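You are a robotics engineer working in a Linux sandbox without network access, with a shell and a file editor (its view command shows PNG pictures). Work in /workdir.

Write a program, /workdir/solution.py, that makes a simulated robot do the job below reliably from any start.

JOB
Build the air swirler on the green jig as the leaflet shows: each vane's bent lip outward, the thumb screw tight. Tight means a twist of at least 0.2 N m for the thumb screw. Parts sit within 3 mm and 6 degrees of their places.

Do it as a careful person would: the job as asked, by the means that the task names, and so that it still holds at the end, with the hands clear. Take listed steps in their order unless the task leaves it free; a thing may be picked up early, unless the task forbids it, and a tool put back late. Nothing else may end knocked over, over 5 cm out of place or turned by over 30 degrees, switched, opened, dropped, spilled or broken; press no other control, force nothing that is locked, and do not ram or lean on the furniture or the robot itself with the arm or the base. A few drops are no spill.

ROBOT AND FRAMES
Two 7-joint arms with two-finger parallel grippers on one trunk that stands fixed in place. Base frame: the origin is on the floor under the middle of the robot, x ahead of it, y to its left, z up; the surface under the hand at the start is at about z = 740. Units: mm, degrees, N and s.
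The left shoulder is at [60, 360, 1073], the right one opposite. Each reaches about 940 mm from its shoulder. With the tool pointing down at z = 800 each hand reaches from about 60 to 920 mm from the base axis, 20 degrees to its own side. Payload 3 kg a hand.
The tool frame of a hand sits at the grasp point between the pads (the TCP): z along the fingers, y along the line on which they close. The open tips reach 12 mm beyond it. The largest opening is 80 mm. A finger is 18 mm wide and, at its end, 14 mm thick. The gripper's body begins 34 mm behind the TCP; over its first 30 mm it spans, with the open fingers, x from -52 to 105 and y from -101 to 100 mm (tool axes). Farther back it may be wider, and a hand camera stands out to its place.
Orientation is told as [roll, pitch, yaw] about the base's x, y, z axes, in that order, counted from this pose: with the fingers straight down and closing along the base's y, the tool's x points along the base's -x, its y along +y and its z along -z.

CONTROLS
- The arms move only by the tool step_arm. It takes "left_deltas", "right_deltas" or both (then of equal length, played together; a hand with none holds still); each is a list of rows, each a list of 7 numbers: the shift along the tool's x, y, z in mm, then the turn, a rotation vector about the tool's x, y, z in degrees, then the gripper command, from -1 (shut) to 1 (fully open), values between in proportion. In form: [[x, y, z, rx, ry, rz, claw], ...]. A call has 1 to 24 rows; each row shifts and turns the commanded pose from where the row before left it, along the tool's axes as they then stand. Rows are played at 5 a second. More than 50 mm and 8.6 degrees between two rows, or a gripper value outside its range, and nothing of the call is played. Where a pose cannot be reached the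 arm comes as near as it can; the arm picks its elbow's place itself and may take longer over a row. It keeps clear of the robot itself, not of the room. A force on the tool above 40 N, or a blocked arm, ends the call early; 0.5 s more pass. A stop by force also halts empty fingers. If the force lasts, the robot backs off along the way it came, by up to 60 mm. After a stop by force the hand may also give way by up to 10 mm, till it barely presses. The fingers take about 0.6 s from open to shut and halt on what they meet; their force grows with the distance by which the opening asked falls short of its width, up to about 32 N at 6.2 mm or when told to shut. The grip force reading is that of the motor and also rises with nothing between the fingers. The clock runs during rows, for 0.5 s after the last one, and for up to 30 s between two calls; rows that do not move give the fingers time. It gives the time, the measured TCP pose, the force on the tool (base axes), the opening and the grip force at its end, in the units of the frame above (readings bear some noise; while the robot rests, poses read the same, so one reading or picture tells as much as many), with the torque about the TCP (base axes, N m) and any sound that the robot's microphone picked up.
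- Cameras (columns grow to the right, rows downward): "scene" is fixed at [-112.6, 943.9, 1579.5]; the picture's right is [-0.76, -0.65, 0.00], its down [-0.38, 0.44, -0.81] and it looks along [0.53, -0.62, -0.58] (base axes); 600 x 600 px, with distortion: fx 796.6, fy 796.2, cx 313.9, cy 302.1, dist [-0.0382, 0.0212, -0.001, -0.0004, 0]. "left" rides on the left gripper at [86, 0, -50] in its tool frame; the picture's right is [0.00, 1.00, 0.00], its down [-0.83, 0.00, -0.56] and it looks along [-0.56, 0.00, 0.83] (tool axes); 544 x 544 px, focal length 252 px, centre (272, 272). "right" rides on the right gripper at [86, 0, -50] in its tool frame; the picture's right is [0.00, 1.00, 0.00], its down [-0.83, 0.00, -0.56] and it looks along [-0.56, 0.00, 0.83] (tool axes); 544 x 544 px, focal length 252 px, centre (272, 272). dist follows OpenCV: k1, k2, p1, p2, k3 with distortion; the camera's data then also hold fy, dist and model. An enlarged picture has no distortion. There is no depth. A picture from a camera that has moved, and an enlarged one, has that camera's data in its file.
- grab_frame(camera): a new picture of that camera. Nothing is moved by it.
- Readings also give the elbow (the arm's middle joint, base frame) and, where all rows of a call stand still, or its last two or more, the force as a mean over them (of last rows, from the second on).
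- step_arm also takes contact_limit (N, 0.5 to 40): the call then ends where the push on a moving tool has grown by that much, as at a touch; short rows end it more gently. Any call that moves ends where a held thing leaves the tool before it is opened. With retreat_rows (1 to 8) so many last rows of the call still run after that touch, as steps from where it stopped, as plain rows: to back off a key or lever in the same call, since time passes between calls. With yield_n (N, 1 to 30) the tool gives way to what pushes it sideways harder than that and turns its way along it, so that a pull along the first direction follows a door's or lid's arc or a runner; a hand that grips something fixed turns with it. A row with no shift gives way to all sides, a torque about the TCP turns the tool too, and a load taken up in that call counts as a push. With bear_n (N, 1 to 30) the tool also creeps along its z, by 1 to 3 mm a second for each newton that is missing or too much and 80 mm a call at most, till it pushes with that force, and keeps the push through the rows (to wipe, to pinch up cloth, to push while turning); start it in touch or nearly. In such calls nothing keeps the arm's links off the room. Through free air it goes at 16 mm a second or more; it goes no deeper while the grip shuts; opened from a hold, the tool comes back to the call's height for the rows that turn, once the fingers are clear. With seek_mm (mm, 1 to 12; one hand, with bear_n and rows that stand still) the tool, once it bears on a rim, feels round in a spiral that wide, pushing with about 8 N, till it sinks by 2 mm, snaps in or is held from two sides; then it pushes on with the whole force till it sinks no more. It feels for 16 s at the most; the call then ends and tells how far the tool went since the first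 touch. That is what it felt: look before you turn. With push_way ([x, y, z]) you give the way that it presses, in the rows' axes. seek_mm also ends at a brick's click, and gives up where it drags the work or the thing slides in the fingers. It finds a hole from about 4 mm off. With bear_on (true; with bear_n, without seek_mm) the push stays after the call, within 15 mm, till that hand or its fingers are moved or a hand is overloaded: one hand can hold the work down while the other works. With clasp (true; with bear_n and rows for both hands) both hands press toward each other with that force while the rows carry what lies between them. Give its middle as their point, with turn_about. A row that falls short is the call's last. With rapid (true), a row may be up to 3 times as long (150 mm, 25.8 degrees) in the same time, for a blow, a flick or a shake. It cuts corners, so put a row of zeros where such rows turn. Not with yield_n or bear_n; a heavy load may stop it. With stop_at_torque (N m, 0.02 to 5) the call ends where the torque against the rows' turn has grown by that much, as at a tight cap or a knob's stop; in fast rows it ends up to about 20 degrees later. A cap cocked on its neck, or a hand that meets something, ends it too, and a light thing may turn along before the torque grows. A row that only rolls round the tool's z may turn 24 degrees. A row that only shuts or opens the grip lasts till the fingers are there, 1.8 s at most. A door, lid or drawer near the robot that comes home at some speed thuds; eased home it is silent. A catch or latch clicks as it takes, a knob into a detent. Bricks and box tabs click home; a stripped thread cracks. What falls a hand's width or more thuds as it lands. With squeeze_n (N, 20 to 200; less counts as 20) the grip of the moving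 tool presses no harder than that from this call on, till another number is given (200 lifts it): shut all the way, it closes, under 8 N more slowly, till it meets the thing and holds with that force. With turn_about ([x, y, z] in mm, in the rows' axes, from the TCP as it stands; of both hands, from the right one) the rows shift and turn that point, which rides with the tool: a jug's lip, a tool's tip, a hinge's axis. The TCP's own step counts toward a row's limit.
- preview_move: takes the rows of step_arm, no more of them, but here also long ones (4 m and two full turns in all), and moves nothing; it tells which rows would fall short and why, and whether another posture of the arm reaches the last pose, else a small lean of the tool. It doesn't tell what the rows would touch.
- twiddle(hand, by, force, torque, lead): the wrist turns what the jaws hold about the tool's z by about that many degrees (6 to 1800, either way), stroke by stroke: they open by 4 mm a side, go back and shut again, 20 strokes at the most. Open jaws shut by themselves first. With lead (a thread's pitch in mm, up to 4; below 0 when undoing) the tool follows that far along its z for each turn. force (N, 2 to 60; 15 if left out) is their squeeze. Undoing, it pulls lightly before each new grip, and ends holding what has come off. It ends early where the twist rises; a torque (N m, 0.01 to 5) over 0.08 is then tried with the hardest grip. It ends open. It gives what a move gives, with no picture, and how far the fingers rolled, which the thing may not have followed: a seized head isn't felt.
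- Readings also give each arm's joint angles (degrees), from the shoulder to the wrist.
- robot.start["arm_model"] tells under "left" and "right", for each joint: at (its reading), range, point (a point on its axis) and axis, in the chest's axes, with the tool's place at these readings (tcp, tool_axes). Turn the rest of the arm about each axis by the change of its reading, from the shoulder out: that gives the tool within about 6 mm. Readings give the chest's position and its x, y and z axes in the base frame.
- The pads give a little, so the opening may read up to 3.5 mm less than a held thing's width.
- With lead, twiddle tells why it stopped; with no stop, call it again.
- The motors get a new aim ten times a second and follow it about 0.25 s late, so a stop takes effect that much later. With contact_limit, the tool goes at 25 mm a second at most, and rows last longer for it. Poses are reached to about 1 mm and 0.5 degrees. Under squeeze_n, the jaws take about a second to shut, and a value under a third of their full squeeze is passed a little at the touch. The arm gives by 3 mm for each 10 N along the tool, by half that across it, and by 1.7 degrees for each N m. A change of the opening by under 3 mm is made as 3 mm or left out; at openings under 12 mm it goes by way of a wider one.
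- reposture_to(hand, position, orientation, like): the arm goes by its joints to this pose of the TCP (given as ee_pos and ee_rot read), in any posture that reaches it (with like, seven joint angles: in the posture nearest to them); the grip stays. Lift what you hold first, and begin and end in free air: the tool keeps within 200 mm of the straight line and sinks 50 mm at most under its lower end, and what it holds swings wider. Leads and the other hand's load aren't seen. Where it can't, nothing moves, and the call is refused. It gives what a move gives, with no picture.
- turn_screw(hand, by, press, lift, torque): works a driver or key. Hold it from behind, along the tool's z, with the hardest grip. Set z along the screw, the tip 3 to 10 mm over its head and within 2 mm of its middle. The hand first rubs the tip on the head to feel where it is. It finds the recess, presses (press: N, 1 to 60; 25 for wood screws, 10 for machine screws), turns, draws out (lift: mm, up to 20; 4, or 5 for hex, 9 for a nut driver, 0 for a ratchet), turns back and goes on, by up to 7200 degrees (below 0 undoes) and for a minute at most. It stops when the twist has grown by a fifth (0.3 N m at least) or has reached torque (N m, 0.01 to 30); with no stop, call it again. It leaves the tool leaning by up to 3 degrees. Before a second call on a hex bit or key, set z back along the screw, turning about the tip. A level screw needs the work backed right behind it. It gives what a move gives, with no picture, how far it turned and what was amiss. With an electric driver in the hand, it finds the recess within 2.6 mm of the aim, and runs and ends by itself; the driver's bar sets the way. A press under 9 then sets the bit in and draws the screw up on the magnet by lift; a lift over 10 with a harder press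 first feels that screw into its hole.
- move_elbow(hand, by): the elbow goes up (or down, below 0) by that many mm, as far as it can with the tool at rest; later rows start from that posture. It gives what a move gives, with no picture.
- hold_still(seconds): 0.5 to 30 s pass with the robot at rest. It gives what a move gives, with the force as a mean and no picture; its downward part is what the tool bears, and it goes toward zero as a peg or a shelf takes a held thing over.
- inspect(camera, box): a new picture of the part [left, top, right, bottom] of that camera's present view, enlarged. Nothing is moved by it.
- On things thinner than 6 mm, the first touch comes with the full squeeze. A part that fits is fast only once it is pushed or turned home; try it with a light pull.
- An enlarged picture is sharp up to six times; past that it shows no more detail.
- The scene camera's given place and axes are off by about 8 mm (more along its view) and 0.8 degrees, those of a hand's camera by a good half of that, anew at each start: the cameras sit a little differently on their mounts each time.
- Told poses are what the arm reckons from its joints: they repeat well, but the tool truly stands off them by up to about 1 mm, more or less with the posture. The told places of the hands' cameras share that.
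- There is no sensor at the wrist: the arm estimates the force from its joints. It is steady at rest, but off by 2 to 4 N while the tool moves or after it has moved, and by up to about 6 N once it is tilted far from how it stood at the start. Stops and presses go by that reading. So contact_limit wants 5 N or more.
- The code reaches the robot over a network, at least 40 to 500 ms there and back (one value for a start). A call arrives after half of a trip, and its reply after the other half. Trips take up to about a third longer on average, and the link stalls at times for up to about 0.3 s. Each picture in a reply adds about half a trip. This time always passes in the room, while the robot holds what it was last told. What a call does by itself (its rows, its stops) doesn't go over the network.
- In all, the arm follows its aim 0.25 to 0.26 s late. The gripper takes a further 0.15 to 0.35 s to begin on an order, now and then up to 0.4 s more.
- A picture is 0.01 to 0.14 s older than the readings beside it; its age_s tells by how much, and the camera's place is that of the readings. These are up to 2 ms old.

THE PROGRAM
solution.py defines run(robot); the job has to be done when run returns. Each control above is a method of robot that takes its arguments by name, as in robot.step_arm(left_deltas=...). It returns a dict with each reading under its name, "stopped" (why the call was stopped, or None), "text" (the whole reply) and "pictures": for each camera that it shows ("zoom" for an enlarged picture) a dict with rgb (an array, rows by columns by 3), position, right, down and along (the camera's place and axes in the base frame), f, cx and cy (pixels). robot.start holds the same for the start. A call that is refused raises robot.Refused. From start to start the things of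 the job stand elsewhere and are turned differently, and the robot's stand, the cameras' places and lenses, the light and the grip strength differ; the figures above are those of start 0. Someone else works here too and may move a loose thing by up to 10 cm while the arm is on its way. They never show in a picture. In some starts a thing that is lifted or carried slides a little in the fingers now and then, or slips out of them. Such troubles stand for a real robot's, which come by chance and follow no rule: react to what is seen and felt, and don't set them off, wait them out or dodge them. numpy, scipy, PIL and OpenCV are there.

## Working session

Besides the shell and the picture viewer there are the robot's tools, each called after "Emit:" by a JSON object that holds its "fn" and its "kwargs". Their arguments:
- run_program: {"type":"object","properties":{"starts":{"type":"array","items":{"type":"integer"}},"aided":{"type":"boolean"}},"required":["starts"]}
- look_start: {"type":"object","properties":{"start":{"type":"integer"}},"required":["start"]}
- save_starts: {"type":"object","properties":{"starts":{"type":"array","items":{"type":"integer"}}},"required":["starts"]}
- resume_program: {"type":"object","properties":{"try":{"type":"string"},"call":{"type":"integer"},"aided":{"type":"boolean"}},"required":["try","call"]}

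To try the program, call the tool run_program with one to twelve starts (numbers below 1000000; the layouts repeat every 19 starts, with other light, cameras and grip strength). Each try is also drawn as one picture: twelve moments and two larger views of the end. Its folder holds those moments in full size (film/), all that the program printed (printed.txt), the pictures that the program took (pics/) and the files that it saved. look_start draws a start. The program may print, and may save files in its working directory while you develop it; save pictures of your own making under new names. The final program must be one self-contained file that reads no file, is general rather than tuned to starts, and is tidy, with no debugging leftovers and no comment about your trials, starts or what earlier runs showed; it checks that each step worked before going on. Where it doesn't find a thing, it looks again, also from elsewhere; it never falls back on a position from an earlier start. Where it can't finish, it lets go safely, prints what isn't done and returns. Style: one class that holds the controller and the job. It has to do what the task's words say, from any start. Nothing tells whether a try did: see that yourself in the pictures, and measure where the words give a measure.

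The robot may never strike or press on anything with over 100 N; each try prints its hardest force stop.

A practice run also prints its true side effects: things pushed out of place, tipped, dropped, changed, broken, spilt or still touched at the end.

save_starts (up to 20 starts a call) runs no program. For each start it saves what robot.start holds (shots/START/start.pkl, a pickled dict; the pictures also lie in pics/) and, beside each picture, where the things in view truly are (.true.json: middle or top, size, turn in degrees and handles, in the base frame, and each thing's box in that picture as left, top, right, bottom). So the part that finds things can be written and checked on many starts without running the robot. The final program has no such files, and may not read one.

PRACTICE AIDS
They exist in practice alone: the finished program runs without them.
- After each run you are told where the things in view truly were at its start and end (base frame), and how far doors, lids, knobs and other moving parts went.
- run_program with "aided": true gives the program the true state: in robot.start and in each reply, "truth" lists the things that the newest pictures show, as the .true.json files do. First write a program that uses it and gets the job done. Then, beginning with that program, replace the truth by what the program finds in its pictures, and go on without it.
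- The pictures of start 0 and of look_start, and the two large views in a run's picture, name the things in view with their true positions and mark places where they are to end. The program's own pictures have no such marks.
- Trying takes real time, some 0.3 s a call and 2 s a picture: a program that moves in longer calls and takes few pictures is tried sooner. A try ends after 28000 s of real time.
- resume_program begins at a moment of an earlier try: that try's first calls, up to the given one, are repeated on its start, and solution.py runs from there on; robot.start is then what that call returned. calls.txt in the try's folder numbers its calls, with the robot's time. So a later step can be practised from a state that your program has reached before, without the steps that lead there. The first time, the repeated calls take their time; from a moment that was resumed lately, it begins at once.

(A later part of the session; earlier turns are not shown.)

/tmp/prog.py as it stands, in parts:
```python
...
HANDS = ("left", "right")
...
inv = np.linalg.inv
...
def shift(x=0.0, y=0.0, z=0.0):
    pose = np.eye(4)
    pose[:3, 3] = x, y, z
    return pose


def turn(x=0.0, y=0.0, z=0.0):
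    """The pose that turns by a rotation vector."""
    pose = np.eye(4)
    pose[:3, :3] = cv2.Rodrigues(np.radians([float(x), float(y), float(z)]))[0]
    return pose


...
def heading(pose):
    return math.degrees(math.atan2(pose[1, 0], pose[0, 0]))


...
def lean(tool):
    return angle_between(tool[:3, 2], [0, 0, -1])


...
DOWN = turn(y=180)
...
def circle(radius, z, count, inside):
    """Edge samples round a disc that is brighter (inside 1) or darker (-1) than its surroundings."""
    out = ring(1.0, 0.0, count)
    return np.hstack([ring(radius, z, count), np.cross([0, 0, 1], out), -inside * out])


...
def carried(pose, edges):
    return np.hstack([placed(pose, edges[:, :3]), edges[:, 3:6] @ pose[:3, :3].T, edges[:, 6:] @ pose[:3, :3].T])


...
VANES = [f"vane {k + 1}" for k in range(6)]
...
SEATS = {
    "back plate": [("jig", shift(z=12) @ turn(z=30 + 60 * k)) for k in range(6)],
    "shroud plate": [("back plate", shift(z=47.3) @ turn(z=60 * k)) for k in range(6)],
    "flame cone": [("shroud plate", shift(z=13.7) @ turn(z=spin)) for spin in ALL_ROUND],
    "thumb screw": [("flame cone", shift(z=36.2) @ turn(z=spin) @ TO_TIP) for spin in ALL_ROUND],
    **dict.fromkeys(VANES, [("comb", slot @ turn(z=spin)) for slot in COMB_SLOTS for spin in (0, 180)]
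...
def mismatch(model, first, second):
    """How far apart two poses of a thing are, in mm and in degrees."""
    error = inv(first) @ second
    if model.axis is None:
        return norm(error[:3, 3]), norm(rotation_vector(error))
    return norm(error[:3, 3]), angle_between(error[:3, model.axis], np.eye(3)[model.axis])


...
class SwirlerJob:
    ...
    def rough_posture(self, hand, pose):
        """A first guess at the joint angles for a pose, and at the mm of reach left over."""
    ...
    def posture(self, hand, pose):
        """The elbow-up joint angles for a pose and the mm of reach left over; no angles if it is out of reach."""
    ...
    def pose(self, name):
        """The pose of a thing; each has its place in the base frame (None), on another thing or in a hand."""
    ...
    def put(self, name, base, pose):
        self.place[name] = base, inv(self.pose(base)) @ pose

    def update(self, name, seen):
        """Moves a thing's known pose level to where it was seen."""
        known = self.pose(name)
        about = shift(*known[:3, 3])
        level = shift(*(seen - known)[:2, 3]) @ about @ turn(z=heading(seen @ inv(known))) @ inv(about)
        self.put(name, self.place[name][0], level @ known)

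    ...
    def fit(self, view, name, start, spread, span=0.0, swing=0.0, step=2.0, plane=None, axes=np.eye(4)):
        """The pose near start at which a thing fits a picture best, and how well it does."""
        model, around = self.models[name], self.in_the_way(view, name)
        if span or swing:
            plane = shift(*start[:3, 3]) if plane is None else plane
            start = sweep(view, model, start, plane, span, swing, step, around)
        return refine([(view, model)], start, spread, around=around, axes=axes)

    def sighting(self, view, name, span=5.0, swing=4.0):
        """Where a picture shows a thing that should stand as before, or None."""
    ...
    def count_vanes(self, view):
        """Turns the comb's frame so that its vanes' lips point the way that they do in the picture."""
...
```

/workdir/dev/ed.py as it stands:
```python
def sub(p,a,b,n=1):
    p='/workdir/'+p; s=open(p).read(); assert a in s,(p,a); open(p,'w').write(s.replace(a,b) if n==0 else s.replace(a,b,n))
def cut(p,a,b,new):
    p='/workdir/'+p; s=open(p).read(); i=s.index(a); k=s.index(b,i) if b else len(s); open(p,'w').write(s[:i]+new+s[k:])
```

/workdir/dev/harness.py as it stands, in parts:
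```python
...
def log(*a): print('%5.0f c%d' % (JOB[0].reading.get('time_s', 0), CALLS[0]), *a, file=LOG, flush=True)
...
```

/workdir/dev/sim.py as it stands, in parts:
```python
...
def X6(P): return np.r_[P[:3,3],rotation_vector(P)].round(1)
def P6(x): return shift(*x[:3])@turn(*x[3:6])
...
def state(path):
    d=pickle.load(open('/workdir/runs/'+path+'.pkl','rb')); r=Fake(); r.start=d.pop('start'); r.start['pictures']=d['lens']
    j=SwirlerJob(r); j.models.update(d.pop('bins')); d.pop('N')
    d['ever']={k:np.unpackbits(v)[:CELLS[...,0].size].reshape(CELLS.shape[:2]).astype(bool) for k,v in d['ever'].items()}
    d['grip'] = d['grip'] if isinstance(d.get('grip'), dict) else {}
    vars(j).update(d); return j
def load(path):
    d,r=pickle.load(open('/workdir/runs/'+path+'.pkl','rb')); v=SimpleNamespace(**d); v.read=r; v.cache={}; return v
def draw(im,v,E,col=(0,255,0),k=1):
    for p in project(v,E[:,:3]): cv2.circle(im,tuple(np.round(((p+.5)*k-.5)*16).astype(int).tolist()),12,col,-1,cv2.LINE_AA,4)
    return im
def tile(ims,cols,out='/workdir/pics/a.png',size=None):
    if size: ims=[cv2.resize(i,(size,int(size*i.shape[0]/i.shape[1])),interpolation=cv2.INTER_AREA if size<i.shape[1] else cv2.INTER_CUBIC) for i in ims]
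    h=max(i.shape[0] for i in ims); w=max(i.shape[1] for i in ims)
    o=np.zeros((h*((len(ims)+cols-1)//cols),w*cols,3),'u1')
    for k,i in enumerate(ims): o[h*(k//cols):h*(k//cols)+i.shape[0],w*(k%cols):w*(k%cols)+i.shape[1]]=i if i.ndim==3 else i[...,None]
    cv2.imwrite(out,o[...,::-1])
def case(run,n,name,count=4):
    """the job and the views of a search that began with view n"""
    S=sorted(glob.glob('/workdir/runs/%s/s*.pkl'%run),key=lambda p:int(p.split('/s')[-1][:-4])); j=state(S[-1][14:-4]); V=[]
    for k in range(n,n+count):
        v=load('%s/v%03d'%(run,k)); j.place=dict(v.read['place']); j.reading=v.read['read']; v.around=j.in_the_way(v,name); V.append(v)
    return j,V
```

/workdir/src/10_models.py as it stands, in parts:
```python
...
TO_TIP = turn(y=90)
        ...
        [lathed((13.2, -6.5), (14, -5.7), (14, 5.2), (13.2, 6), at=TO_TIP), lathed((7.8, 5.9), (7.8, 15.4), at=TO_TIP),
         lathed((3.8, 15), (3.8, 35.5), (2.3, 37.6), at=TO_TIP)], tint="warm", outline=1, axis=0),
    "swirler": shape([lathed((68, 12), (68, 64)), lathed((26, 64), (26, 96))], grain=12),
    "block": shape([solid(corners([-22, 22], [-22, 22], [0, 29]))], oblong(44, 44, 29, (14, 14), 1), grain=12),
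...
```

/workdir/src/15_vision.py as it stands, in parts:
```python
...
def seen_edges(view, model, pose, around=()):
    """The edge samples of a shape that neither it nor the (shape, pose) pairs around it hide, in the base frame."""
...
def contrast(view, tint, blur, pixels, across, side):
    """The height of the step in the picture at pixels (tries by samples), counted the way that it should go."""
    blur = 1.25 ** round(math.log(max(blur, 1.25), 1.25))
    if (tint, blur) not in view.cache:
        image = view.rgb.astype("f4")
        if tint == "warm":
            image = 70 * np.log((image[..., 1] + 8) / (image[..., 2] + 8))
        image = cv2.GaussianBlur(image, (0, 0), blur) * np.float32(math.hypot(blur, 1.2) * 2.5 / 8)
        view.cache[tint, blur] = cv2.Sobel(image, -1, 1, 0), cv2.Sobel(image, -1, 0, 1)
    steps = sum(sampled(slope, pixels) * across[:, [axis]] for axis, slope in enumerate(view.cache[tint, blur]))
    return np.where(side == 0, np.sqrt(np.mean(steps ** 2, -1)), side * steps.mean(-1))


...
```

```bash
cd /workdir/runs; grep -E "fit.* comb q0\.[5-8]" 025_start*/log.txt 024_start*/log.txt | cut -c1-140; grep -E "fit.* comb q" 025_start*/log.txt | awk '$4=="fit" && $2<60' | cut -c1-130 | grep -v "q0.[0-4]"
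```

```text
025_start67/log.txt:   60 c43   fit v27 comb q0.86 d -3.5 2.7 0.7 -0.2 -0.0 -0.7 <634 -204 741 h97 l0>
025_start68/log.txt:   38 c25   fit v13 comb q0.50 d 19.4 4.2 0.2 -0.0 -0.1 1.2 <905 267 740 h9 l0>
025_start68/log.txt:   56 c38   fit v24 comb q0.58 d -24.1 13.4 -0.0 0.0 0.0 -6.9 <619 -230 740 h83 l0>
025_start68/log.txt:   66 c43   fit v27 comb q0.84 d -4.3 0.9 0.7 -0.0 -0.2 0.9 <625 -234 741 h83 l0>
025_start69/log.txt:   49 c40   fit v24 comb q0.86 d -4.1 -0.8 0.6 -0.1 0.0 2.1 <490 -262 741 h77 l0>
025_start70/log.txt:   53 c33   fit v19 comb q0.55 d 2.9 11.7 0.2 0.0 0.1 0.8 <672 -205 740 h91 l0>
025_start70/log.txt:   62 c37   fit v21 comb q0.84 d -4.8 1.6 1.0 0.0 -0.2 0.7 <676 -203 741 h91 l0>
025_start71/log.txt:   40 c35   fit v21 comb q0.52 d 9.1 0.8 0.5 -0.1 -0.1 0.6 <481 -127 741 h91 l0>
025_start71/log.txt:   48 c41   fit v25 comb q0.84 d -6.4 0.7 1.0 -0.1 -0.0 0.5 <481 -182 741 h90 l0>
025_start72/log.txt:   46 c32   fit v18 comb q0.66 d 3.4 2.3 0.7 -0.1 0.2 2.1 <589 -145 741 h100 l0>
025_start73/log.txt:   47 c33   fit v20 comb q0.67 d 15.1 -0.2 -0.3 -0.1 -0.0 0.3 <599 -72 740 h128 l0>
025_start73/log.txt:  121 c71   fit v34 comb q0.64 d 3.7 1.5 0.0 0.0 0.0 -0.1 <602 -74 740 h-52 l0>
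025_start73/log.txt:  158 c90   fit v37 comb q0.70 d -0.3 -1.0 -0.1 -0.0 0.1 0.1 <602 -74 740 h-52 l0>
025_start73/log.txt:  198 c109   fit v40 comb q0.63 d 4.0 0.7 0.2 0.1 -0.2 -0.2 <605 -77 740 h-52 l0>
025_start74/log.txt:   35 c27   fit v15 comb q0.52 d -2.8 5.5 0.1 -0.1 0.1 3.9 <944 150 740 h86 l0>
025_start74/log.txt:   47 c35   fit v21 comb q0.69 d 1.7 2.6 1.1 -0.1 -0.0 -3.2 <547 -155 741 h102 l0>
025_start75/log.txt:   38 c33   fit v19 comb q0.77 d 4.7 3.3 -0.2 0.0 -0.0 -0.3 <531 -78 740 h60 l0>
025_start80/log.txt:   43 c35   fit v21 comb q0.70 d 3.3 3.6 0.6 -0.2 0.1 -0.8 <711 -156 741 h82 l0>
025_start82/log.txt:   38 c36   fit v22 comb q0.69 d -10.0 0.6 0.2 -0.1 -0.0 3.3 <643 -194 740 h63 l0>
024_start58/log.txt:   28 c25   fit v13 comb q0.53 d -1.3 3.2 -0.1 0.0 0.0 0.8 <883 167 740 h91 l0>
024_start58/log.txt:   38 c35   fit v21 comb q0.74 d 4.4 2.3 -0.1 -0.0 -0.1 1.8 <491 -77 740 h54 l0>
024_start59/log.txt:   33 c28   fit v15 comb q0.53 d 21.5 1.8 -0.5 -0.0 -0.0 0.2 <618 -72 739 h90 l0>
024_start59/log.txt:   38 c34   fit v20 comb q0.60 d 1.6 5.4 0.3 -0.1 0.0 0.1 <619 -164 740 h90 l0>
024_start59/log.txt:   45 c38   fit v22 comb q0.80 d -6.4 0.1 1.2 0.1 -0.5 0.2 <618 -164 741 h90 l0>
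024_start61/log.txt:   37 c35   fit v21 comb q0.70 d 1.9 3.1 0.3 -0.2 -0.1 -0.7 <709 -156 740 h82 l0>
024_start61/log.txt:   92 c66   fit v29 comb q0.89 d 0.2 -0.7 0.9 -0.2 0.1 -0.0 <708 -156 741 h-98 l0>
024_start62/log.txt:   40 c34   fit v20 comb q0.66 d -4.7 3.3 0.0 0.0 -0.0 -0.2 <587 -197 740 h90 l0>
024_start63/log.txt:   38 c37   fit v23 comb q0.62 d -21.2 7.8 -0.1 0.1 -0.0 3.2 <637 -192 740 h63 l0>
024_start63/log.txt:   45 c41   fit v25 comb q0.75 d -5.1 1.5 0.1 -0.0 -0.0 3.2 <640 -198 740 h63 l0>
024_start64/log.txt:   41 c34   fit v20 comb q0.56 d 0.1 3.9 -0.1 -0.0 0.1 -3.2 <660 -257 740 h109 l0>
024_start64/log.txt:   48 c38   fit v22 comb q0.89 d 1.4 1.7 0.4 0.1 0.0 -3.3 <664 -265 740 h109 l0>
024_start66/log.txt:   39 c25   fit v13 comb q0.52 d -2.3 4.7 0.1 -0.0 -0.0 -0.5 <941 146 740 h82 l0>
024_start66/log.txt:   47 c30   fit v17 comb q0.59 d -0.6 2.9 -0.1 0.0 -0.0 2.5 <735 -151 740 h92 l0>
024_start66/log.txt:   58 c38   fit v24 comb q0.53 d 2.7 11.5 -0.0 0.0 0.0 2.5 <731 -195 740 h92 l0>
024_start66/log.txt:   67 c42   fit v26 comb q0.86 d -5.0 0.5 1.1 -0.0 -0.2 2.6 <739 -193 741 h93 l0>
025_start68/log.txt:   38 c25   fit v13 comb q0.50 d 19.4 4.2 0.2 -0.0 -0.1 1.2 <905 267 740 h9 l0>
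025_start68/log.txt:   56 c38   fit v24 comb q0.58 d -24.1 13.4 -0.0 0.0 0.0 -6.9 <619 -230 740 h83 l0>
025_start69/log.txt:   49 c40   fit v24 comb q0.86 d -4.1 -0.8 0.6 -0.1 0.0 2.1 <490 -262 741 h77 l0>
025_start70/log.txt:   53 c33   fit v19 comb q0.55 d 2.9 11.7 0.2 0.0 0.1 0.8 <672 -205 740 h91 l0>
025_start71/log.txt:   40 c35   fit v21 comb q0.52 d 9.1 0.8 0.5 -0.1 -0.1 0.6 <481 -127 741 h91 l0>
025_start71/log.txt:   48 c41   fit v25 comb q0.84 d -6.4 0.7 1.0 -0.1 -0.0 0.5 <481 -182 741 h90 l0>
025_start72/log.txt:   46 c32   fit v18 comb q0.66 d 3.4 2.3 0.7 -0.1 0.2 2.1 <589 -145 741 h100 l0>
025_start73/log.txt:   47 c33   fit v20 comb q0.67 d 15.1 -0.2 -0.3 -0.1 -0.0 0.3 <599 -72 740 h128 l0>
025_start74/log.txt:   35 c27   fit v15 comb q0.52 d -2.8 5.5 0.1 -0.1 0.1 3.9 <944 150 740 h86 l0>
025_start74/log.txt:   47 c35   fit v21 comb q0.69 d 1.7 2.6 1.1 -0.1 -0.0 -3.2 <547 -155 741 h102 l0>
025_start75/log.txt:   38 c33   fit v19 comb q0.77 d 4.7 3.3 -0.2 0.0 -0.0 -0.3 <531 -78 740 h60 l0>
025_start79/log.txt:   53 c36   fit v20 comb q0.93 d -1.6 0.8 0.9 -0.1 -0.0 1.0 <676 -222 741 h106 l0>
025_start80/log.txt:   43 c35   fit v21 comb q0.70 d 3.3 3.6 0.6 -0.2 0.1 -0.8 <711 -156 741 h82 l0>
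025_start82/log.txt:   38 c36   fit v22 comb q0.69 d -10.0 0.6 0.2 -0.1 -0.0 3.3 <643 -194 740 h63 l0>
```

```bash
cd /workdir/dev; cat > t5.py <<'E'
from sim import *
import multiprocessing as mp
C=[]
for run in sorted(glob.glob('/workdir/runs/02[45]_start*')):
    for l in open(run+'/log.txt'):
        m=re.match(r' *(\d+) c\d+ +fit v(\d+) comb q([\d.]+) d (.*) <(\d+) (-?\d+) \d+ h(-?\d+)',l)
        if '> take' in l: break
        if m: C.append((run[14:],int(m[2]),float(m[3]),np.array(m[4].split(),float),shift(float(m[5]),float(m[6]),740)@turn(z=float(m[7]))))
def one(c):
    run,n,q0,d,P=c; j,(v,)=case(run,n,'comb',1); j.lost={}
    guess=P@inv(P6(d)); guess=shift(*guess[:2,3],740)@turn(z=heading(guess)); t=time.time()
    p,q=j.fit(v,'comb',guess,[5,5,.8,.3,.3,4],45,10,3)
    j.put('comb',None,guess); j.update('comb',p); j.count_vanes(v)
    p2,q2=j.fit(v,'comb',j.pose('comb'),[4,4,.8,.3,.3,3],3,1,1.5)
    qv=[j.fit(v,k,p2@j.place[k][1],[.5]*6)[1] for k in VANES]
    return '%s v%d old %.2f new %.2f %s refit %.2f vanes %.2f %.1fs'%(run[-2:],n,q0,q,p2[:2,3].round(),q2,np.mean(qv),time.time()-t)
with mp.Pool(2) as P:
    for o in P.imap(one,C): print(o,flush=True)
E
python3 t5.py
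```

```text
57 v15 old 0.47 new 0.46 [910. 271.] refit 0.51 vanes 0.09 1.0s
57 v20 old 0.97 new 0.97 [ 519. -195.] refit 1.00 vanes 0.81 0.9s
58 v13 old 0.53 new 0.52 [883. 167.] refit 0.71 vanes 0.15 0.8s
58 v21 old 0.74 new 0.74 [491. -77.] refit 1.00 vanes 0.81 1.0s
59 v15 old 0.53 new 0.65 [ 618. -111.] refit 0.67 vanes 0.33 0.8s
59 v20 old 0.60 new 0.60 [ 619. -164.] refit 0.99 vanes 0.74 0.9s
59 v22 old 0.80 new 0.77 [ 618. -163.] refit 0.97 vanes 0.69 1.0s
60 v19 old 0.38 new 0.38 [ 677. -224.] refit 0.99 vanes 0.71 0.9s
60 v21 old 0.92 new 0.92 [ 675. -223.] refit 1.00 vanes 0.80 0.9s
61 v17 old 0.41 new 0.72 [ 709. -156.] refit 1.00 vanes 0.60 0.8s
61 v21 old 0.70 new 0.70 [ 709. -156.] refit 1.00 vanes 0.83 0.9s
62 v20 old 0.66 new 0.66 [ 587. -197.] refit 1.00 vanes 0.58 0.7s
63 v13 old 0.45 new 0.27 [973.  58.] refit 0.79 vanes 0.19 0.8s
63 v18 old 0.24 new 0.22 [972.  54.] refit 0.33 vanes 0.14 0.8s
63 v23 old 0.62 new 0.62 [ 637. -192.] refit 0.74 vanes 0.37 0.9s
63 v25 old 0.75 new 0.76 [ 641. -195.] refit 0.97 vanes 0.65 1.0s
64 v20 old 0.56 new 0.56 [ 659. -258.] refit 0.93 vanes 0.40 0.8s
64 v22 old 0.89 new 0.89 [ 664. -265.] refit 1.00 vanes 0.77 0.9s
65 v19 old 0.48 new 0.74 [ 491. -163.] refit 0.98 vanes 0.63 0.8s
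65 v21 old 0.90 new 0.90 [ 490. -162.] refit 1.00 vanes 0.69 0.9s
66 v13 old 0.52 new 0.52 [941. 146.] refit 0.71 vanes 0.16 0.8s
66 v17 old 0.59 new 0.59 [ 735. -154.] refit 0.77 vanes 0.34 0.7s
66 v18 old 0.43 new 0.43 [942. 151.] refit 0.50 vanes 0.18 0.8s
66 v19 old 0.40 new 0.40 [912. -67.] refit 0.56 vanes 0.10 0.8s
66 v24 old 0.53 new 0.61 [ 738. -195.] refit 1.00 vanes 0.78 0.8s
66 v26 old 0.86 new 0.86 [ 739. -193.] refit 1.00 vanes 0.87 0.9s
67 v13 old 0.46 new 0.46 [933. 112.] refit 0.66 vanes 0.15 0.8s
67 v17 old 0.43 new 0.42 [933. 114.] refit 0.47 vanes 0.17 0.8s
67 v25 old 0.34 new 0.62 [ 632. -204.] refit 1.00 vanes 0.73 0.8s
67 v27 old 0.86 new 0.86 [ 634. -204.] refit 1.00 vanes 0.75 0.9s
68 v13 old 0.50 new 0.50 [905. 267.] refit 0.67 vanes 0.09 0.8s
68 v18 old 0.42 new 0.40 [836. 176.] refit 0.47 vanes 0.16 0.8s
68 v24 old 0.58 new 0.58 [ 619. -230.] refit 0.93 vanes 0.28 0.8s
68 v27 old 0.84 new 0.84 [ 625. -234.] refit 1.00 vanes 0.74 0.9s
69 v12 old 0.48 new 0.46 [859. 121.] refit 0.79 vanes 0.16 0.7s
69 v17 old 0.40 new 0.40 [858. 125.] refit 0.45 vanes 0.17 0.8s
69 v24 old 0.86 new 0.86 [ 490. -262.] refit 1.00 vanes 0.70 0.8s
70 v19 old 0.55 new 0.55 [ 672. -205.] refit 0.81 vanes 0.32 0.9s
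70 v21 old 0.84 new 0.84 [ 676. -203.] refit 1.00 vanes 0.83 1.0s
71 v21 old 0.52 new 0.85 [ 482. -176.] refit 0.94 vanes 0.43 0.8s
71 v25 old 0.84 new 0.82 [ 481. -182.] refit 0.97 vanes 0.65 0.9s
72 v18 old 0.66 new 0.66 [ 589. -145.] refit 1.00 vanes 0.72 1.0s
73 v15 old 0.45 new 0.45 [851. 256.] refit 0.46 vanes 0.11 0.9s
73 v20 old 0.67 new 0.85 [581. -48.] refit 1.00 vanes 0.74 0.7s
74 v15 old 0.52 new 0.52 [944. 150.] refit 0.71 vanes 0.16 0.9s
74 v21 old 0.69 new 0.69 [ 547. -155.] refit 0.88 vanes 0.52 1.0s
75 v19 old 0.77 new 0.77 [531. -78.] refit 1.00 vanes 0.84 0.9s
79 v18 old 0.39 new 0.59 [ 677. -223.] refit 1.00 vanes 0.69 0.9s
79 v20 old 0.93 new 0.93 [ 676. -222.] refit 1.00 vanes 0.81 0.9s
80 v17 old 0.43 new 0.42 [ 711. -153.] refit 0.92 vanes 0.41 0.8s
80 v21 old 0.70 new 0.70 [ 711. -156.] refit 1.00 vanes 0.87 0.9s
82 v13 old 0.42 new 0.34 [970.  59.] refit 0.71 vanes 0.18 0.7s
82 v22 old 0.69 new 0.69 [ 643. -194.] refit 0.92 vanes 0.42 0.9s
```

```bash
cd /workdir/dev; cat > t4.py <<'E'
from sim import *
for run,lo,hi in (('025_start67',70,73),('025_start80',0,0)):
    if not hi:
        L=open('/workdir/runs/%s/log.txt'%run).read().split('\n')
        for l in L:
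            m=re.match(r' *\d+ c(\d+)',l)
            if m and 300<=int(m[1])<=328 and ('> ' in l and ' offset' not in l): print(l[:150])
        vs=[int(re.search(r'fit v(\d+)',l)[1]) for l in L if ' fit v' in l and 280<=int(re.match(r' *\d+ c(\d+)',l)[1])<=328]; lo,hi=min(vs),max(vs)
    for n in range(lo,hi+1):
        j,(v,)=case(run,n,'jig',1); h=v.hand
        print(run,n,h,X6(v.tool)[:3],'lean %.0f'%lean(v.tool),np.array(j.reading[h+'_joint angles']).round(),j.rough_posture(h,v.tool)[0].round()[[0,6]],'elbow',np.round(j.reading[h+'_elbow']))
E
python3 t4.py
```

```text
025_start67 70 right [ 678.  -287.5  947.4] lean 0 [-24.  24.  34. 109. -17.  51.  17.] [7. 6.] elbow [ 254. -397. 1333.]
025_start67 71 right [ 736.3 -413.2  832.7] lean 19 [-31.  40.  25. 109. -35.  18.  -2.] [ -5. -25.] elbow [ 302. -464. 1266.]
025_start67 72 right [ 529.3 -150.   786. ] lean 0 [ -33.   44.   52.  128.  -60.   38. -116.] [  24. -156.] elbow [ 309. -443. 1267.]
025_start67 73 left [ 474.4 -150.2  810.3] lean 45 [-79. -54. 130. 115. -29.   9. -80.] [  62. -118.] elbow [  66.   68. 1218.]
  563 c302 > seat left vane 5 back plate <-39 -13 10 h-110 l0> <0 0 0 h0 l0>
  575 c306 > lower left <762 79 811 h-140 l9> 7.4 [ 7.9 -0.2 47.2]
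  590 c317 > take right vane 4 grip<-2 0 33 h180 l0>
  610 c326 > seat right vane 4 comb <-90 0 11 h-90 l0> <0 0 0 h0 l0>
  616 c328 > lose vane 4
  616 c328 > locate vane 4
025_start80 65 right [722.1 -66.5 811. ] lean 0 [ -12.   65.   51.   79.  -53.   61. -123.] [  24. -148.] elbow [ 375. -359. 1159.]
025_start80 66 right [722.8 -66.8 857.9] lean 0 [ -13.   62.   54.   79.  -51.   65. -124.] [  24. -148.] elbow [ 368. -363. 1180.]
025_start80 67 left [711.1 -67.2 861.5] lean 8 [-117.  -64.  133.   69.   45.   58.    7.] [34. 26.] elbow [ 253.  112. 1162.]
025_start80 68 left [761.   79.6 824.1] lean 8 [ 16.  54.  10.  75. -20.  50.  74.] [24. 64.] elbow [ 347.  263. 1195.]
025_start80 69 left [753.6  71.1 883.6] lean 9 [ 17.  48.  10.  76. -19.  55.  74.] [25. 65.] elbow [ 331.  262. 1226.]
025_start80 70 right [ 704.8 -173.8  858.8] lean 0 [-120.  -53.  126.   96.   50.   58.   -4.] [16. 24.] elbow [ 259. -149. 1223.]
```

```bash
cd /workdir/dev; cat > t4.py <<'E'
from sim import *
j=state('025_start67/s301')
for z in (900,950,1000,1050):
    print(z,[(x,int(j.posture('right',shift(x,-480,z)@DOWN)[0][1])) for x in (420,500,560,620,680,740)])
for run in sorted(glob.glob('/workdir/runs/02[45]_start*')):
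    out={h:'' for h in HANDS}
    for f in sorted(glob.glob(run+'/s*.pkl'),key=lambda p:int(p.split('/s')[-1][:-4]))[:28]:
        d=pickle.load(open(f,'rb'))
    for f in sorted(glob.glob(run+'/v*.pkl'))[:70]:
        d,r=pickle.load(open(f,'rb')); h=d['hand']; q=r['read'][h+'_joint angles']; out[h]+='%d'%min(9,abs(q[2])//20) if q[1]>0 else 'abcdefghij'[int(min(9,abs(q[2])//20))]
    print(run[-11:],out['left'],out['right'])
E
python3 t4.py
```

```text
900 [(420, -9), (500, 1), (560, 9), (620, 17), (680, 26), (740, 35)]
950 [(420, -17), (500, -4), (560, 4), (620, 12), (680, 21), (740, 31)]
1000 [(420, -23), (500, -10), (560, 0), (620, 8), (680, 18), (740, 28)]
1050 [(420, -28), (500, -14), (560, -4), (620, 5), (680, 15), (740, 26)]
024_start57 aaaaaaaaa000000aaa0011111111000011111111efffeeeeeeeee aaaa00a0000100000
024_start58 aaaaaaa000000000aa0001001000110110001000023 aaaa00a0011211221121001000
024_start59 aaaaaaaa0000000aa00000010000110111111110101011111111 aaaaa00a0000000013
024_start60 aaaaaaaaa00000aa000000 aaaaa00a0000000001000000000000000000300000000001
024_start61 aaaaaaaa00000000aa0000000000002100100 aaaa00a01120000000000020000000001
024_start62 aaaaaaaa000000aaaaaa000000000222 aaaa00a00000a00012geggfefgfefffefffeff
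024_start63 aaaaaaa0000000000aaa0000222233122122222211 aaaaa000a00000000133223222
024_start64 aaaaaaaa0000000aa0 aaaaaaa00000000aa10010010000000000000000000000000002
024_start65 aaaaaaaaaa0000aa00011110111110a000001100111111111 aaaaa00a0000000000111
024_start66 aaaaaaa000000000000aa000000000000000000000 aaaaaaa0000a0110000000000000
025_start67 aaaaaaa0000000000000aa0000000111111 aaaaaa0000a000000011011111211111111
025_start68 bbbaaaa000000000000aaa001011122230 aaaaa000a10000011110010010000110
025_start69 bbbaaa0000000000aa00001111220000000000 aaaaaaa00b11111222223222d3230020
025_start70 aaaaaaaa000000aa00000220112100000000 aaaaa00a00000000011111231010101003
025_start71 aaaaaaaa00000000aaaa0000000000010010000010011001 aaaaaa00a011011011011
025_start72 aaaaaaaaa0000aa0000000000000000000000 aaaa00a01100000000000000001000100
025_start73 aaaaaaaaa000000000000aa0000111001a aaaa00a00000000000000000000000000000
025_start74 aaaaaaaaa0000000aa0000000110000000000000100000000d11100000 aaaa00a00000
025_start75 aaaaaaaaa00000aa0000000100000000000000000a1000001001000 aaaa00a100a110a
025_start79 aaaaaaaaa0000aa0000000100000000111111111 aaaaa00a0000000001001000
025_start80 aaaaaaa000000000aa00000000000000122111011111222g00 aaaa00a011000111122g
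025_start82 aaaaaaa000000000aaa00000000000000100100000000000000000 aaaa00a000111112
```

```bash
cd /workdir/runs; grep -E "^ +[0-9]+ c" 025_start74/log.txt | awk '{n=substr($2,2)+0} n>=362' | grep -vE "offset|shut" | cut -c1-215 | head -75
```

```text
  700 c364   eased [527.9  26.6 759.1] F [-0.27 -2.01 -0.06] open 41.9
  703 c366 > seat left thumb screw flame cone <0 0 36 h90 l90>
  709 c368 DROPPED thumb screw <641 58 890 h110 l18>
  709 c368 > lose thumb screw
  709 c368 ! seat RuntimeError('the thumb screw slipped out of the fingers')
  709 c368 ! bring RuntimeError('the thumb screw slipped out of the fingers')
  709 c368 SETBACK the thumb screw slipped out of the fingers
  710 c369 > locate thumb screw
  724 c378   best v88 thumb screw q0.14 [713.2  84.3 804.8] 726.5 78.5 799.2 -41.7 -151.4 -60.0
  741 c386   best v92 thumb screw q0.16 [692.   68.6 836.4] 696.5 68.8 851.3 -10.6 106.5 12.6
  757 c394   best v96 thumb screw q0.09 [690.8  71.7 816. ] 692.6 77.8 830.2 -117.7 57.1 119.2
  772 c402   best v100 thumb screw q0.15 [685.9  67.1 847.8] 698.4 76.5 847.8 -0.0 -0.0 -143.1
  789 c410   best v104 thumb screw q0.09 [692.9  72.9 815.3] 697.1 87.9 815.3 -0.0 -0.0 -105.6
  812 c420   best v108 thumb screw q0.08 [680.7  41.7 815.3] 665.3 39.1 815.3 0.0 -0.0 9.5
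  828 c428   best v112 thumb screw q0.11 [642.1  62.7 871.9] 643.1 54.9 885.3 -62.5 31.5 95.7
  846 c437   best v116 thumb screw q0.00 [642.1  62.9 871.7] 643.1 55.1 885.1 -62.6 31.6 95.8
  861 c445   best v120 thumb screw q0.80 [452.1 -44.7 751.5] 447.6 -58.6 756.8 57.9 63.0 44.4
  876 c453   best v124 thumb screw q0.80 [452.3 -45.  751. ] 447.8 -59.0 756.2 -89.8 -45.0 70.0
  876 c453 < locate None cpu 42.4
  876 c453 > bring thumb screw
  876 c453 > plan_laying thumb screw [24]
  876 c453 < plan_laying (right grip<-0 -3 0 h180 l90> None <560 30 754 h45 l90>) cpu 0.5
  876 c453 > take right thumb screw grip<-0 -3 0 h180 l90>
  890 c457   fit v128 thumb screw q0.99 d 0.3 0.5 -0.8 0.7 0.1 0.2 <449 -59 756 h72 l89>
  897 c460   eased [448.2 -58.2 758.5] F [ 0.32  0.95 -1.25] open 39.6
  901 c462 > lay right thumb screw <560 30 754 h45 l90>
  904 c464   fit v129 thumb screw q1.00 d 0.2 1.1 -0.1 0.0 -0.7 -1.7 <560 29 775 h45 l90>
  909 c466   call step_arm stopped in row 10 (right hand): the force on the tool changed by as much as was asked; the | 
  909 c466   eased [559.5  29.3 757.4] F [-0.4  1.6 -1.1] open 26.5
  913 c469 < bring True cpu 0.8
  913 c469 > bring thumb screw
  913 c469 > take left thumb screw grip<-2 0 2 h-0 l45>
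  926 c474   fit v130 thumb screw q0.93 d -0.0 -0.9 0.8 -0.0 0.3 -0.2 <560 29 755 h45 l0>
  937 c480   eased [558.6  27.1 757. ] F [-3.12  2.35 -2.65] open 42.0
  940 c482 > seat left thumb screw flame cone <0 0 36 h90 l90>
  947 c485   fit v131 thumb screw q0.61 d -0.3 -0.1 -2.3 0.0 0.5 0.8 <701 66 884 h-120 l90>
  947 c485   fit v131 thumb screw q0.20 d 0.8 0.0 1.4 -0.0 -0.7 1.3 <699 69 879 h168 l89>
  947 c485   fit v131 thumb screw q0.15 d 0.4 0.2 -0.3 -0.0 -0.4 0.8 <700 67 876 h161 l89>
  947 c485   fit v131 thumb screw q0.24 d 0.6 0.8 -0.5 -0.0 0.1 -0.8 <699 67 872 h36 l90>
  947 c485   fit v131 thumb screw q0.09 d 0.1 0.8 0.8 0.0 -0.8 -1.0 <699 68 868 h66 l89>
  947 c485   fit v131 flame cone q0.92 d 0.9 0.6 0.5 -0.0 -0.0 0.0 <700 70 813 h29 l0>
  947 c485 > lower left <697 74 852 h118 l45> 14.5 [24.5 -0.4 31.7]
  954 c489   call step_arm stopped in row 7 (left hand): the force on the tool changed by as much as was asked; the c | 
  954 c489   eased [698.2  73.8 866.1] F [-1.7  4.3 -2.4] open 26.6
  960 c490   call step_arm stopped in row 4 (left hand): it sank and bears again, or is held from two sides; the comm | the left tool went since the first touch: [0.5, -1.7, -14.7]
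  960 c490 < lower True cpu 0.0
  965 c494   fit v132 flame cone q0.94 d -0.2 0.8 0.1 0.1 -0.0 0.0 <699 70 813 h29 l0>
  965 c494   fit v132 thumb screw q0.49 d 1.1 0.1 -1.2 0.0 -1.7 0.1 <700 69 848 h123 l88>
  965 c494 < bring True cpu 0.8
  965 c494 > tighten
  975 c496   joints [-18.0, -28.3, -0.4, 150.2, -0.4, 58.2, -18.2]
  975 c496   call reposture_to None | 
  979 c498   fit v133 flame cone q0.99 d 0.2 -0.5 -0.7 0.1 -0.0 0.0 <700 70 812 h29 l0>
 1048 c502   call twiddle None | fingers rolled: 1050.0 strokes: 7
 1054 c504   eased [698.8  70.8 852.3] F [ 0.1   1.22 -1.74] open 41.4
 1116 c505   call twiddle None | fingers rolled: 1050.0 strokes: 7
 1122 c507   eased [698.   70.7 850. ] F [-0.23  0.84 -1.98] open 41.4
 1139 c508   call twiddle the twist at the wrist rose to the torque asked for | fingers rolled: 92.0 strokes: 3
 1145 c512   fit v134 flame cone q0.98 d 0.6 -0.2 -0.7 0.1 -0.0 -0.0 <700 70 812 h29 l0>
 1145 c512   fit v134 thumb screw q0.43 d -1.0 0.2 0.7 -0.0 -0.0 -0.0 <701 71 850 h81 l90>
 1145 c512   fit v134 thumb screw q0.33 d -0.0 -0.0 0.0 -0.0 0.0 -0.0 <700 70 846 h120 l90>
 1145 c512   fit v134 thumb screw q0.43 d 0.5 -0.0 0.0 -0.0 0.0 -0.0 <700 70 843 h131 l90>
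 1145 c512   fit v134 thumb screw q0.38 d -0.1 0.0 0.1 0.0 0.0 0.0 <700 70 841 h132 l90>
 1145 c512 ! tighten RuntimeError('the thumb screw is not down and tight')
 1145 c512 SETBACK the thumb screw is not down and tight
 1145 c512 > tighten
 1147 c514   fit v135 flame cone q0.98 d -0.4 0.2 -0.8 0.1 0.0 0.0 <700 70 812 h29 l0>
 1219 c521   call twiddle None | fingers rolled: 750.0 strokes: 7
 1224 c523   eased [699.6  70.4 849.2] F [ 0.22  1.6  -2.16] open 41.2
 1252 c524   call twiddle it turns too hard, or the strokes slip, at about 0.33 N m | fingers rolled: 153.0 strokes: 4
 1256 c528   fit v136 flame cone q0.98 d -0.1 -0.2 -0.6 0.1 0.0 -0.0 <700 70 812 h29 l0>
 1256 c528   fit v136 thumb screw q0.42 d -1.0 0.2 0.7 -0.0 -0.0 -0.0 <700 70 850 h94 l90>
 1256 c528   fit v136 thumb screw q0.35 d 0.0 -0.0 -0.0 0.0 0.0 0.0 <700 70 846 h133 l90>
 1256 c528   fit v136 thumb screw q0.41 d 0.7 -0.1 -0.1 -0.0 0.0 -0.0 <700 70 843 h137 l90>
 1256 c528   fit v136 thumb screw q0.51 d 0.4 -0.1 0.1 0.0 0.1 0.1 <700 70 841 h154 l90>
```

```bash
cd /workdir/dev; grep -h -E "fit v[0-9]+ thumb screw q.* l(8[0-9]|90)>" ../runs/025_start*/log.txt | awk '{print $7, $(NF-2)}' | awk '$2>838 && $2<853' | tr '\n' ';'; cat > t4.py <<'E'
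from sim import *
ims=[]
for run,n in (('025_start74',131),('025_start74',132),('025_start74',134),('025_start74',136)):
    v=load('%s/v%03d'%(run,n)); ims.append(v.rgb)
for run in ('025_start68','025_start69','025_start72','025_start82'):
    n=sorted(glob.glob('/workdir/runs/%s/v*.pkl'%run))[-1]; ims.append(load(n[14:-4]).rgb)
tile(ims,4,size=400)
E
python3 t4.py
```

```text
q0.50 849;q0.33 851;q0.31 846;q0.34 843;q0.68 842;q0.79 849;q0.40 850;q0.35 847;q0.40 844;q0.72 841;q0.90 849;q0.42 850;q0.20 846;q0.35 843;q0.62 840;q0.49 848;q0.43 850;q0.33 846;q0.43 843;q0.38 841;q0.42 850;q0.35 846;q0.41 843;q0.51 841;q0.49 849;q0.21 850;q0.23 847;q0.32 844;q0.70 842;
```

View /workdir/pics/a.png

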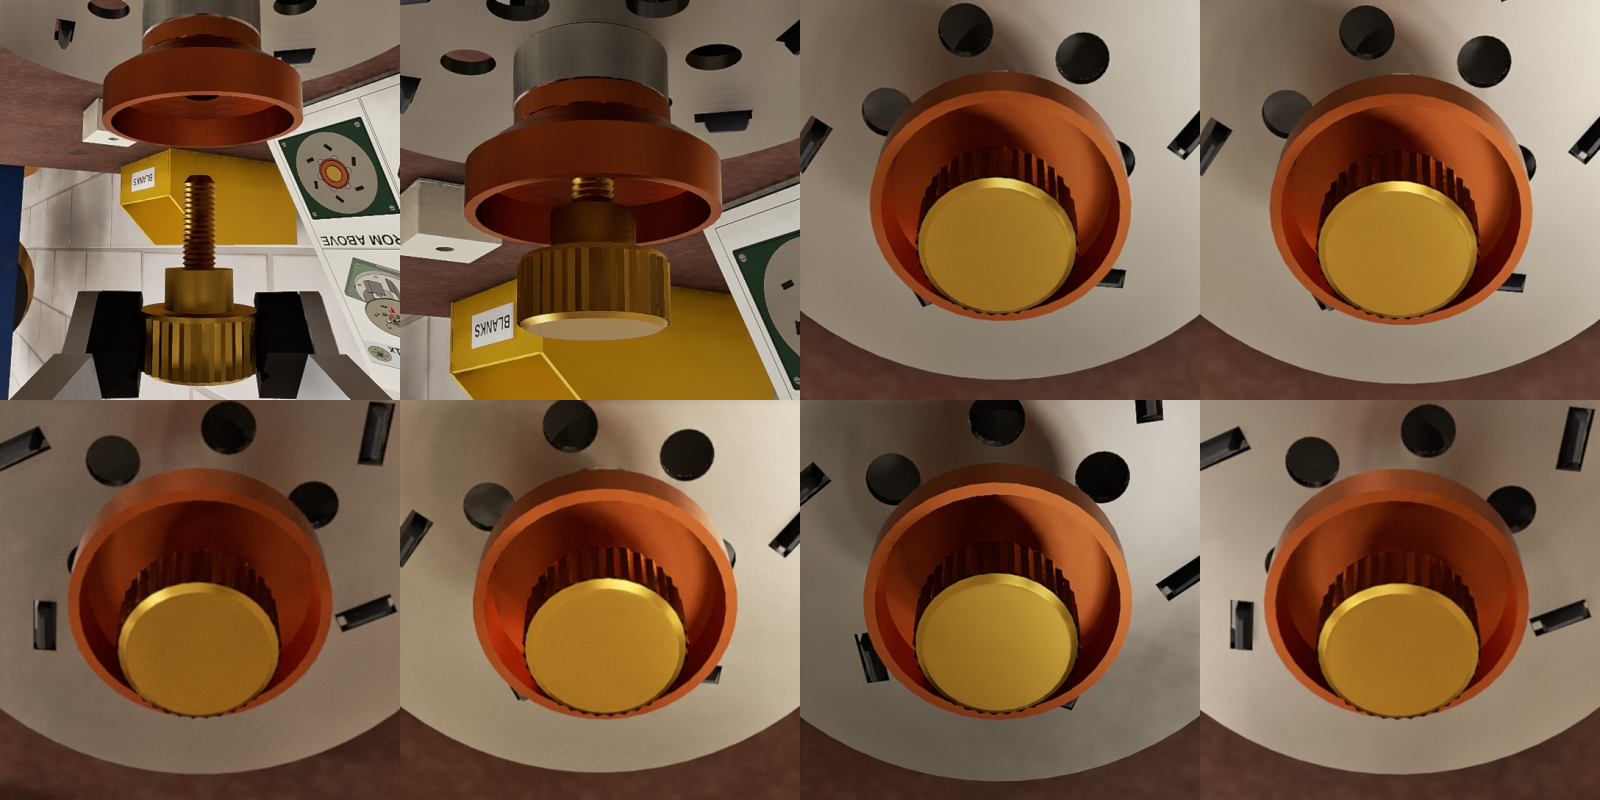

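```bash
cd /workdir/dev; cat > e_tmp.py <<'E'
from ed import *
sub('src/15_vision.py','''            image = 70 * np.log((image[..., 1] + 8) / (image[..., 2] + 8))''','''            image = 70 * np.log((image[..., 1:2] + 8) / (image[..., ::2] + 8))''')
sub('src/15_vision.py','''    return np.where(side == 0, np.sqrt(np.mean(steps ** 2, -1)), side * steps.mean(-1))''','''    if tint == "warm":
        return (side[:, None] * steps).max(-1)
    return np.where(side == 0, np.sqrt(np.mean(steps ** 2, -1)), side * steps.mean(-1))''')
sub('src/10_models.py','''(2.3, 37.6), at=TO_TIP)], tint="warm", outline=1, axis=0),''','''(2.3, 37.6), at=TO_TIP)],
        carried(TO_TIP, circle(14, -5.7, 50, 1)), tint="warm", outline=1, axis=0),''')
E
cat > t4.py <<'E'
from sim import *
name='thumb screw'; ims=[]
for run in ('025_start68','025_start69','025_start72','025_start82','025_start74'):
    L=open('/workdir/runs/%s/log.txt'%run).read().split('\n')
    ns=sorted({int(re.search(r'fit v(\d+)',l)[1]) for l in L if re.search(r'fit v\d+ (flame cone)',l)})[-4:]
    for n in ns:
        j,(v,)=case(run,n,name,1)
        if j.place[name][0]!='flame cone': continue
        cone=j.sighting(v,'flame cone',2); seat=SEATS[name][0][1]
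        R=[j.fit(v,name,cone@shift(z=-d)@seat,[.4,.4,.8,.5,.5,.5]) for d in np.linspace(0,7.7,4)]
        R2=j.fit(v,name,cone@j.place[name][1],[1.5]*6)
        print(run[-2:],n,'lean %2.0f'%lean(v.tool),['%.2f'%q for _,q in R],'%.2f'%R2[1],np.round(mismatch(j.models[name],cone@j.place[name][1],R2[0]),1))
        p=max(R,key=lambda r:r[1])[0]; ims.append(draw(v.rgb.copy(),v,seen_edges(v,j.models[name],p,v.around)))
tile(ims[-8:],4,size=400)
E
python3 t4.py; python3 e_tmp.py; echo; python3 t4.py
```

```text
68 64 lean 45 ['0.42', '0.38', '0.39', '0.32'] 0.50 [1.1 1.3]
68 65 lean  0 ['0.80', '0.85', '0.35', '0.28'] 0.81 [0.3 0.3]
68 66 lean  0 ['0.33', '0.31', '0.34', '0.68'] 0.45 [1.8 0.3]
69 102 lean 46 ['0.81', '0.32', '0.31', '0.18'] 0.79 [1.5 1.4]
69 103 lean  0 ['0.83', '0.80', '0.70', '0.19'] 0.79 [1.  0.1]
69 104 lean  0 ['0.40', '0.35', '0.40', '0.72'] 0.44 [1.  0.3]
72 88 lean 45 ['0.87', '0.36', '0.39', '0.24'] 0.90 [1.4 1.4]
72 89 lean  0 ['0.78', '0.77', '0.75', '0.14'] 0.75 [1.  0.2]
72 90 lean  0 ['0.42', '0.20', '0.35', '0.62'] 0.47 [1.3 0.2]
82 78 lean 45 ['0.49', '0.38', '0.35', '0.21'] 0.49 [0.4 0.3]
82 79 lean  0 ['0.78', '0.82', '0.21', '0.14'] 0.80 [0.3 0.5]
82 80 lean  0 ['0.21', '0.23', '0.32', '0.70'] 0.26 [1.4 0.3]
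74 133 lean  0 ['0.85', '0.78', '0.74', '0.20'] 0.84 [1.1 0.5]
74 134 lean  0 ['0.43', '0.33', '0.43', '0.38'] 0.44 [1.1 0.3]
74 135 lean  0 ['0.40', '0.27', '0.38', '0.47'] 0.41 [2. 1.]
74 136 lean  0 ['0.42', '0.35', '0.41', '0.51'] 0.46 [1.4 0.4]

68 64 lean 45 ['0.76', '0.35', '0.43', '0.38'] 0.80 [2.  1.3]
68 65 lean  0 ['0.86', '0.87', '0.36', '0.35'] 0.88 [0.7 1. ]
68 66 lean  0 ['0.25', '0.35', '0.80', '0.85'] 0.30 [1.4 0.7]
69 102 lean 46 ['0.71', '0.26', '0.29', '0.21'] 0.79 [1.9 0.9]
69 103 lean  0 ['0.87', '0.87', '0.86', '0.28'] 0.85 [1.1 0.9]
69 104 lean  0 ['0.34', '0.40', '0.57', '0.89'] 0.33 [1.3 0.6]
72 88 lean 45 ['0.72', '0.36', '0.40', '0.28'] 0.83 [1.9 0.7]
72 89 lean  0 ['0.92', '0.91', '0.89', '0.21'] 0.94 [1.6 1.2]
72 90 lean  0 ['0.31', '0.28', '0.49', '0.98'] 0.35 [1.5 0.3]
82 78 lean 45 ['0.79', '0.37', '0.31', '0.20'] 0.81 [1.  1.1]
82 79 lean  0 ['0.92', '0.92', '0.28', '0.24'] 0.92 [0.4 1.5]
82 80 lean  0 ['0.26', '0.30', '0.82', '0.82'] 0.25 [1.5 1.1]
74 133 lean  0 ['0.88', '0.89', '0.87', '0.24'] 0.89 [1.5 1. ]
74 134 lean  0 ['0.34', '0.34', '0.53', '0.95'] 0.36 [1.4 0.5]
74 135 lean  0 ['0.31', '0.29', '0.56', '0.96'] 0.63 [2.3 2.9]
74 136 lean  0 ['0.31', '0.37', '0.50', '0.95'] 0.58 [1.4 2.9]
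```

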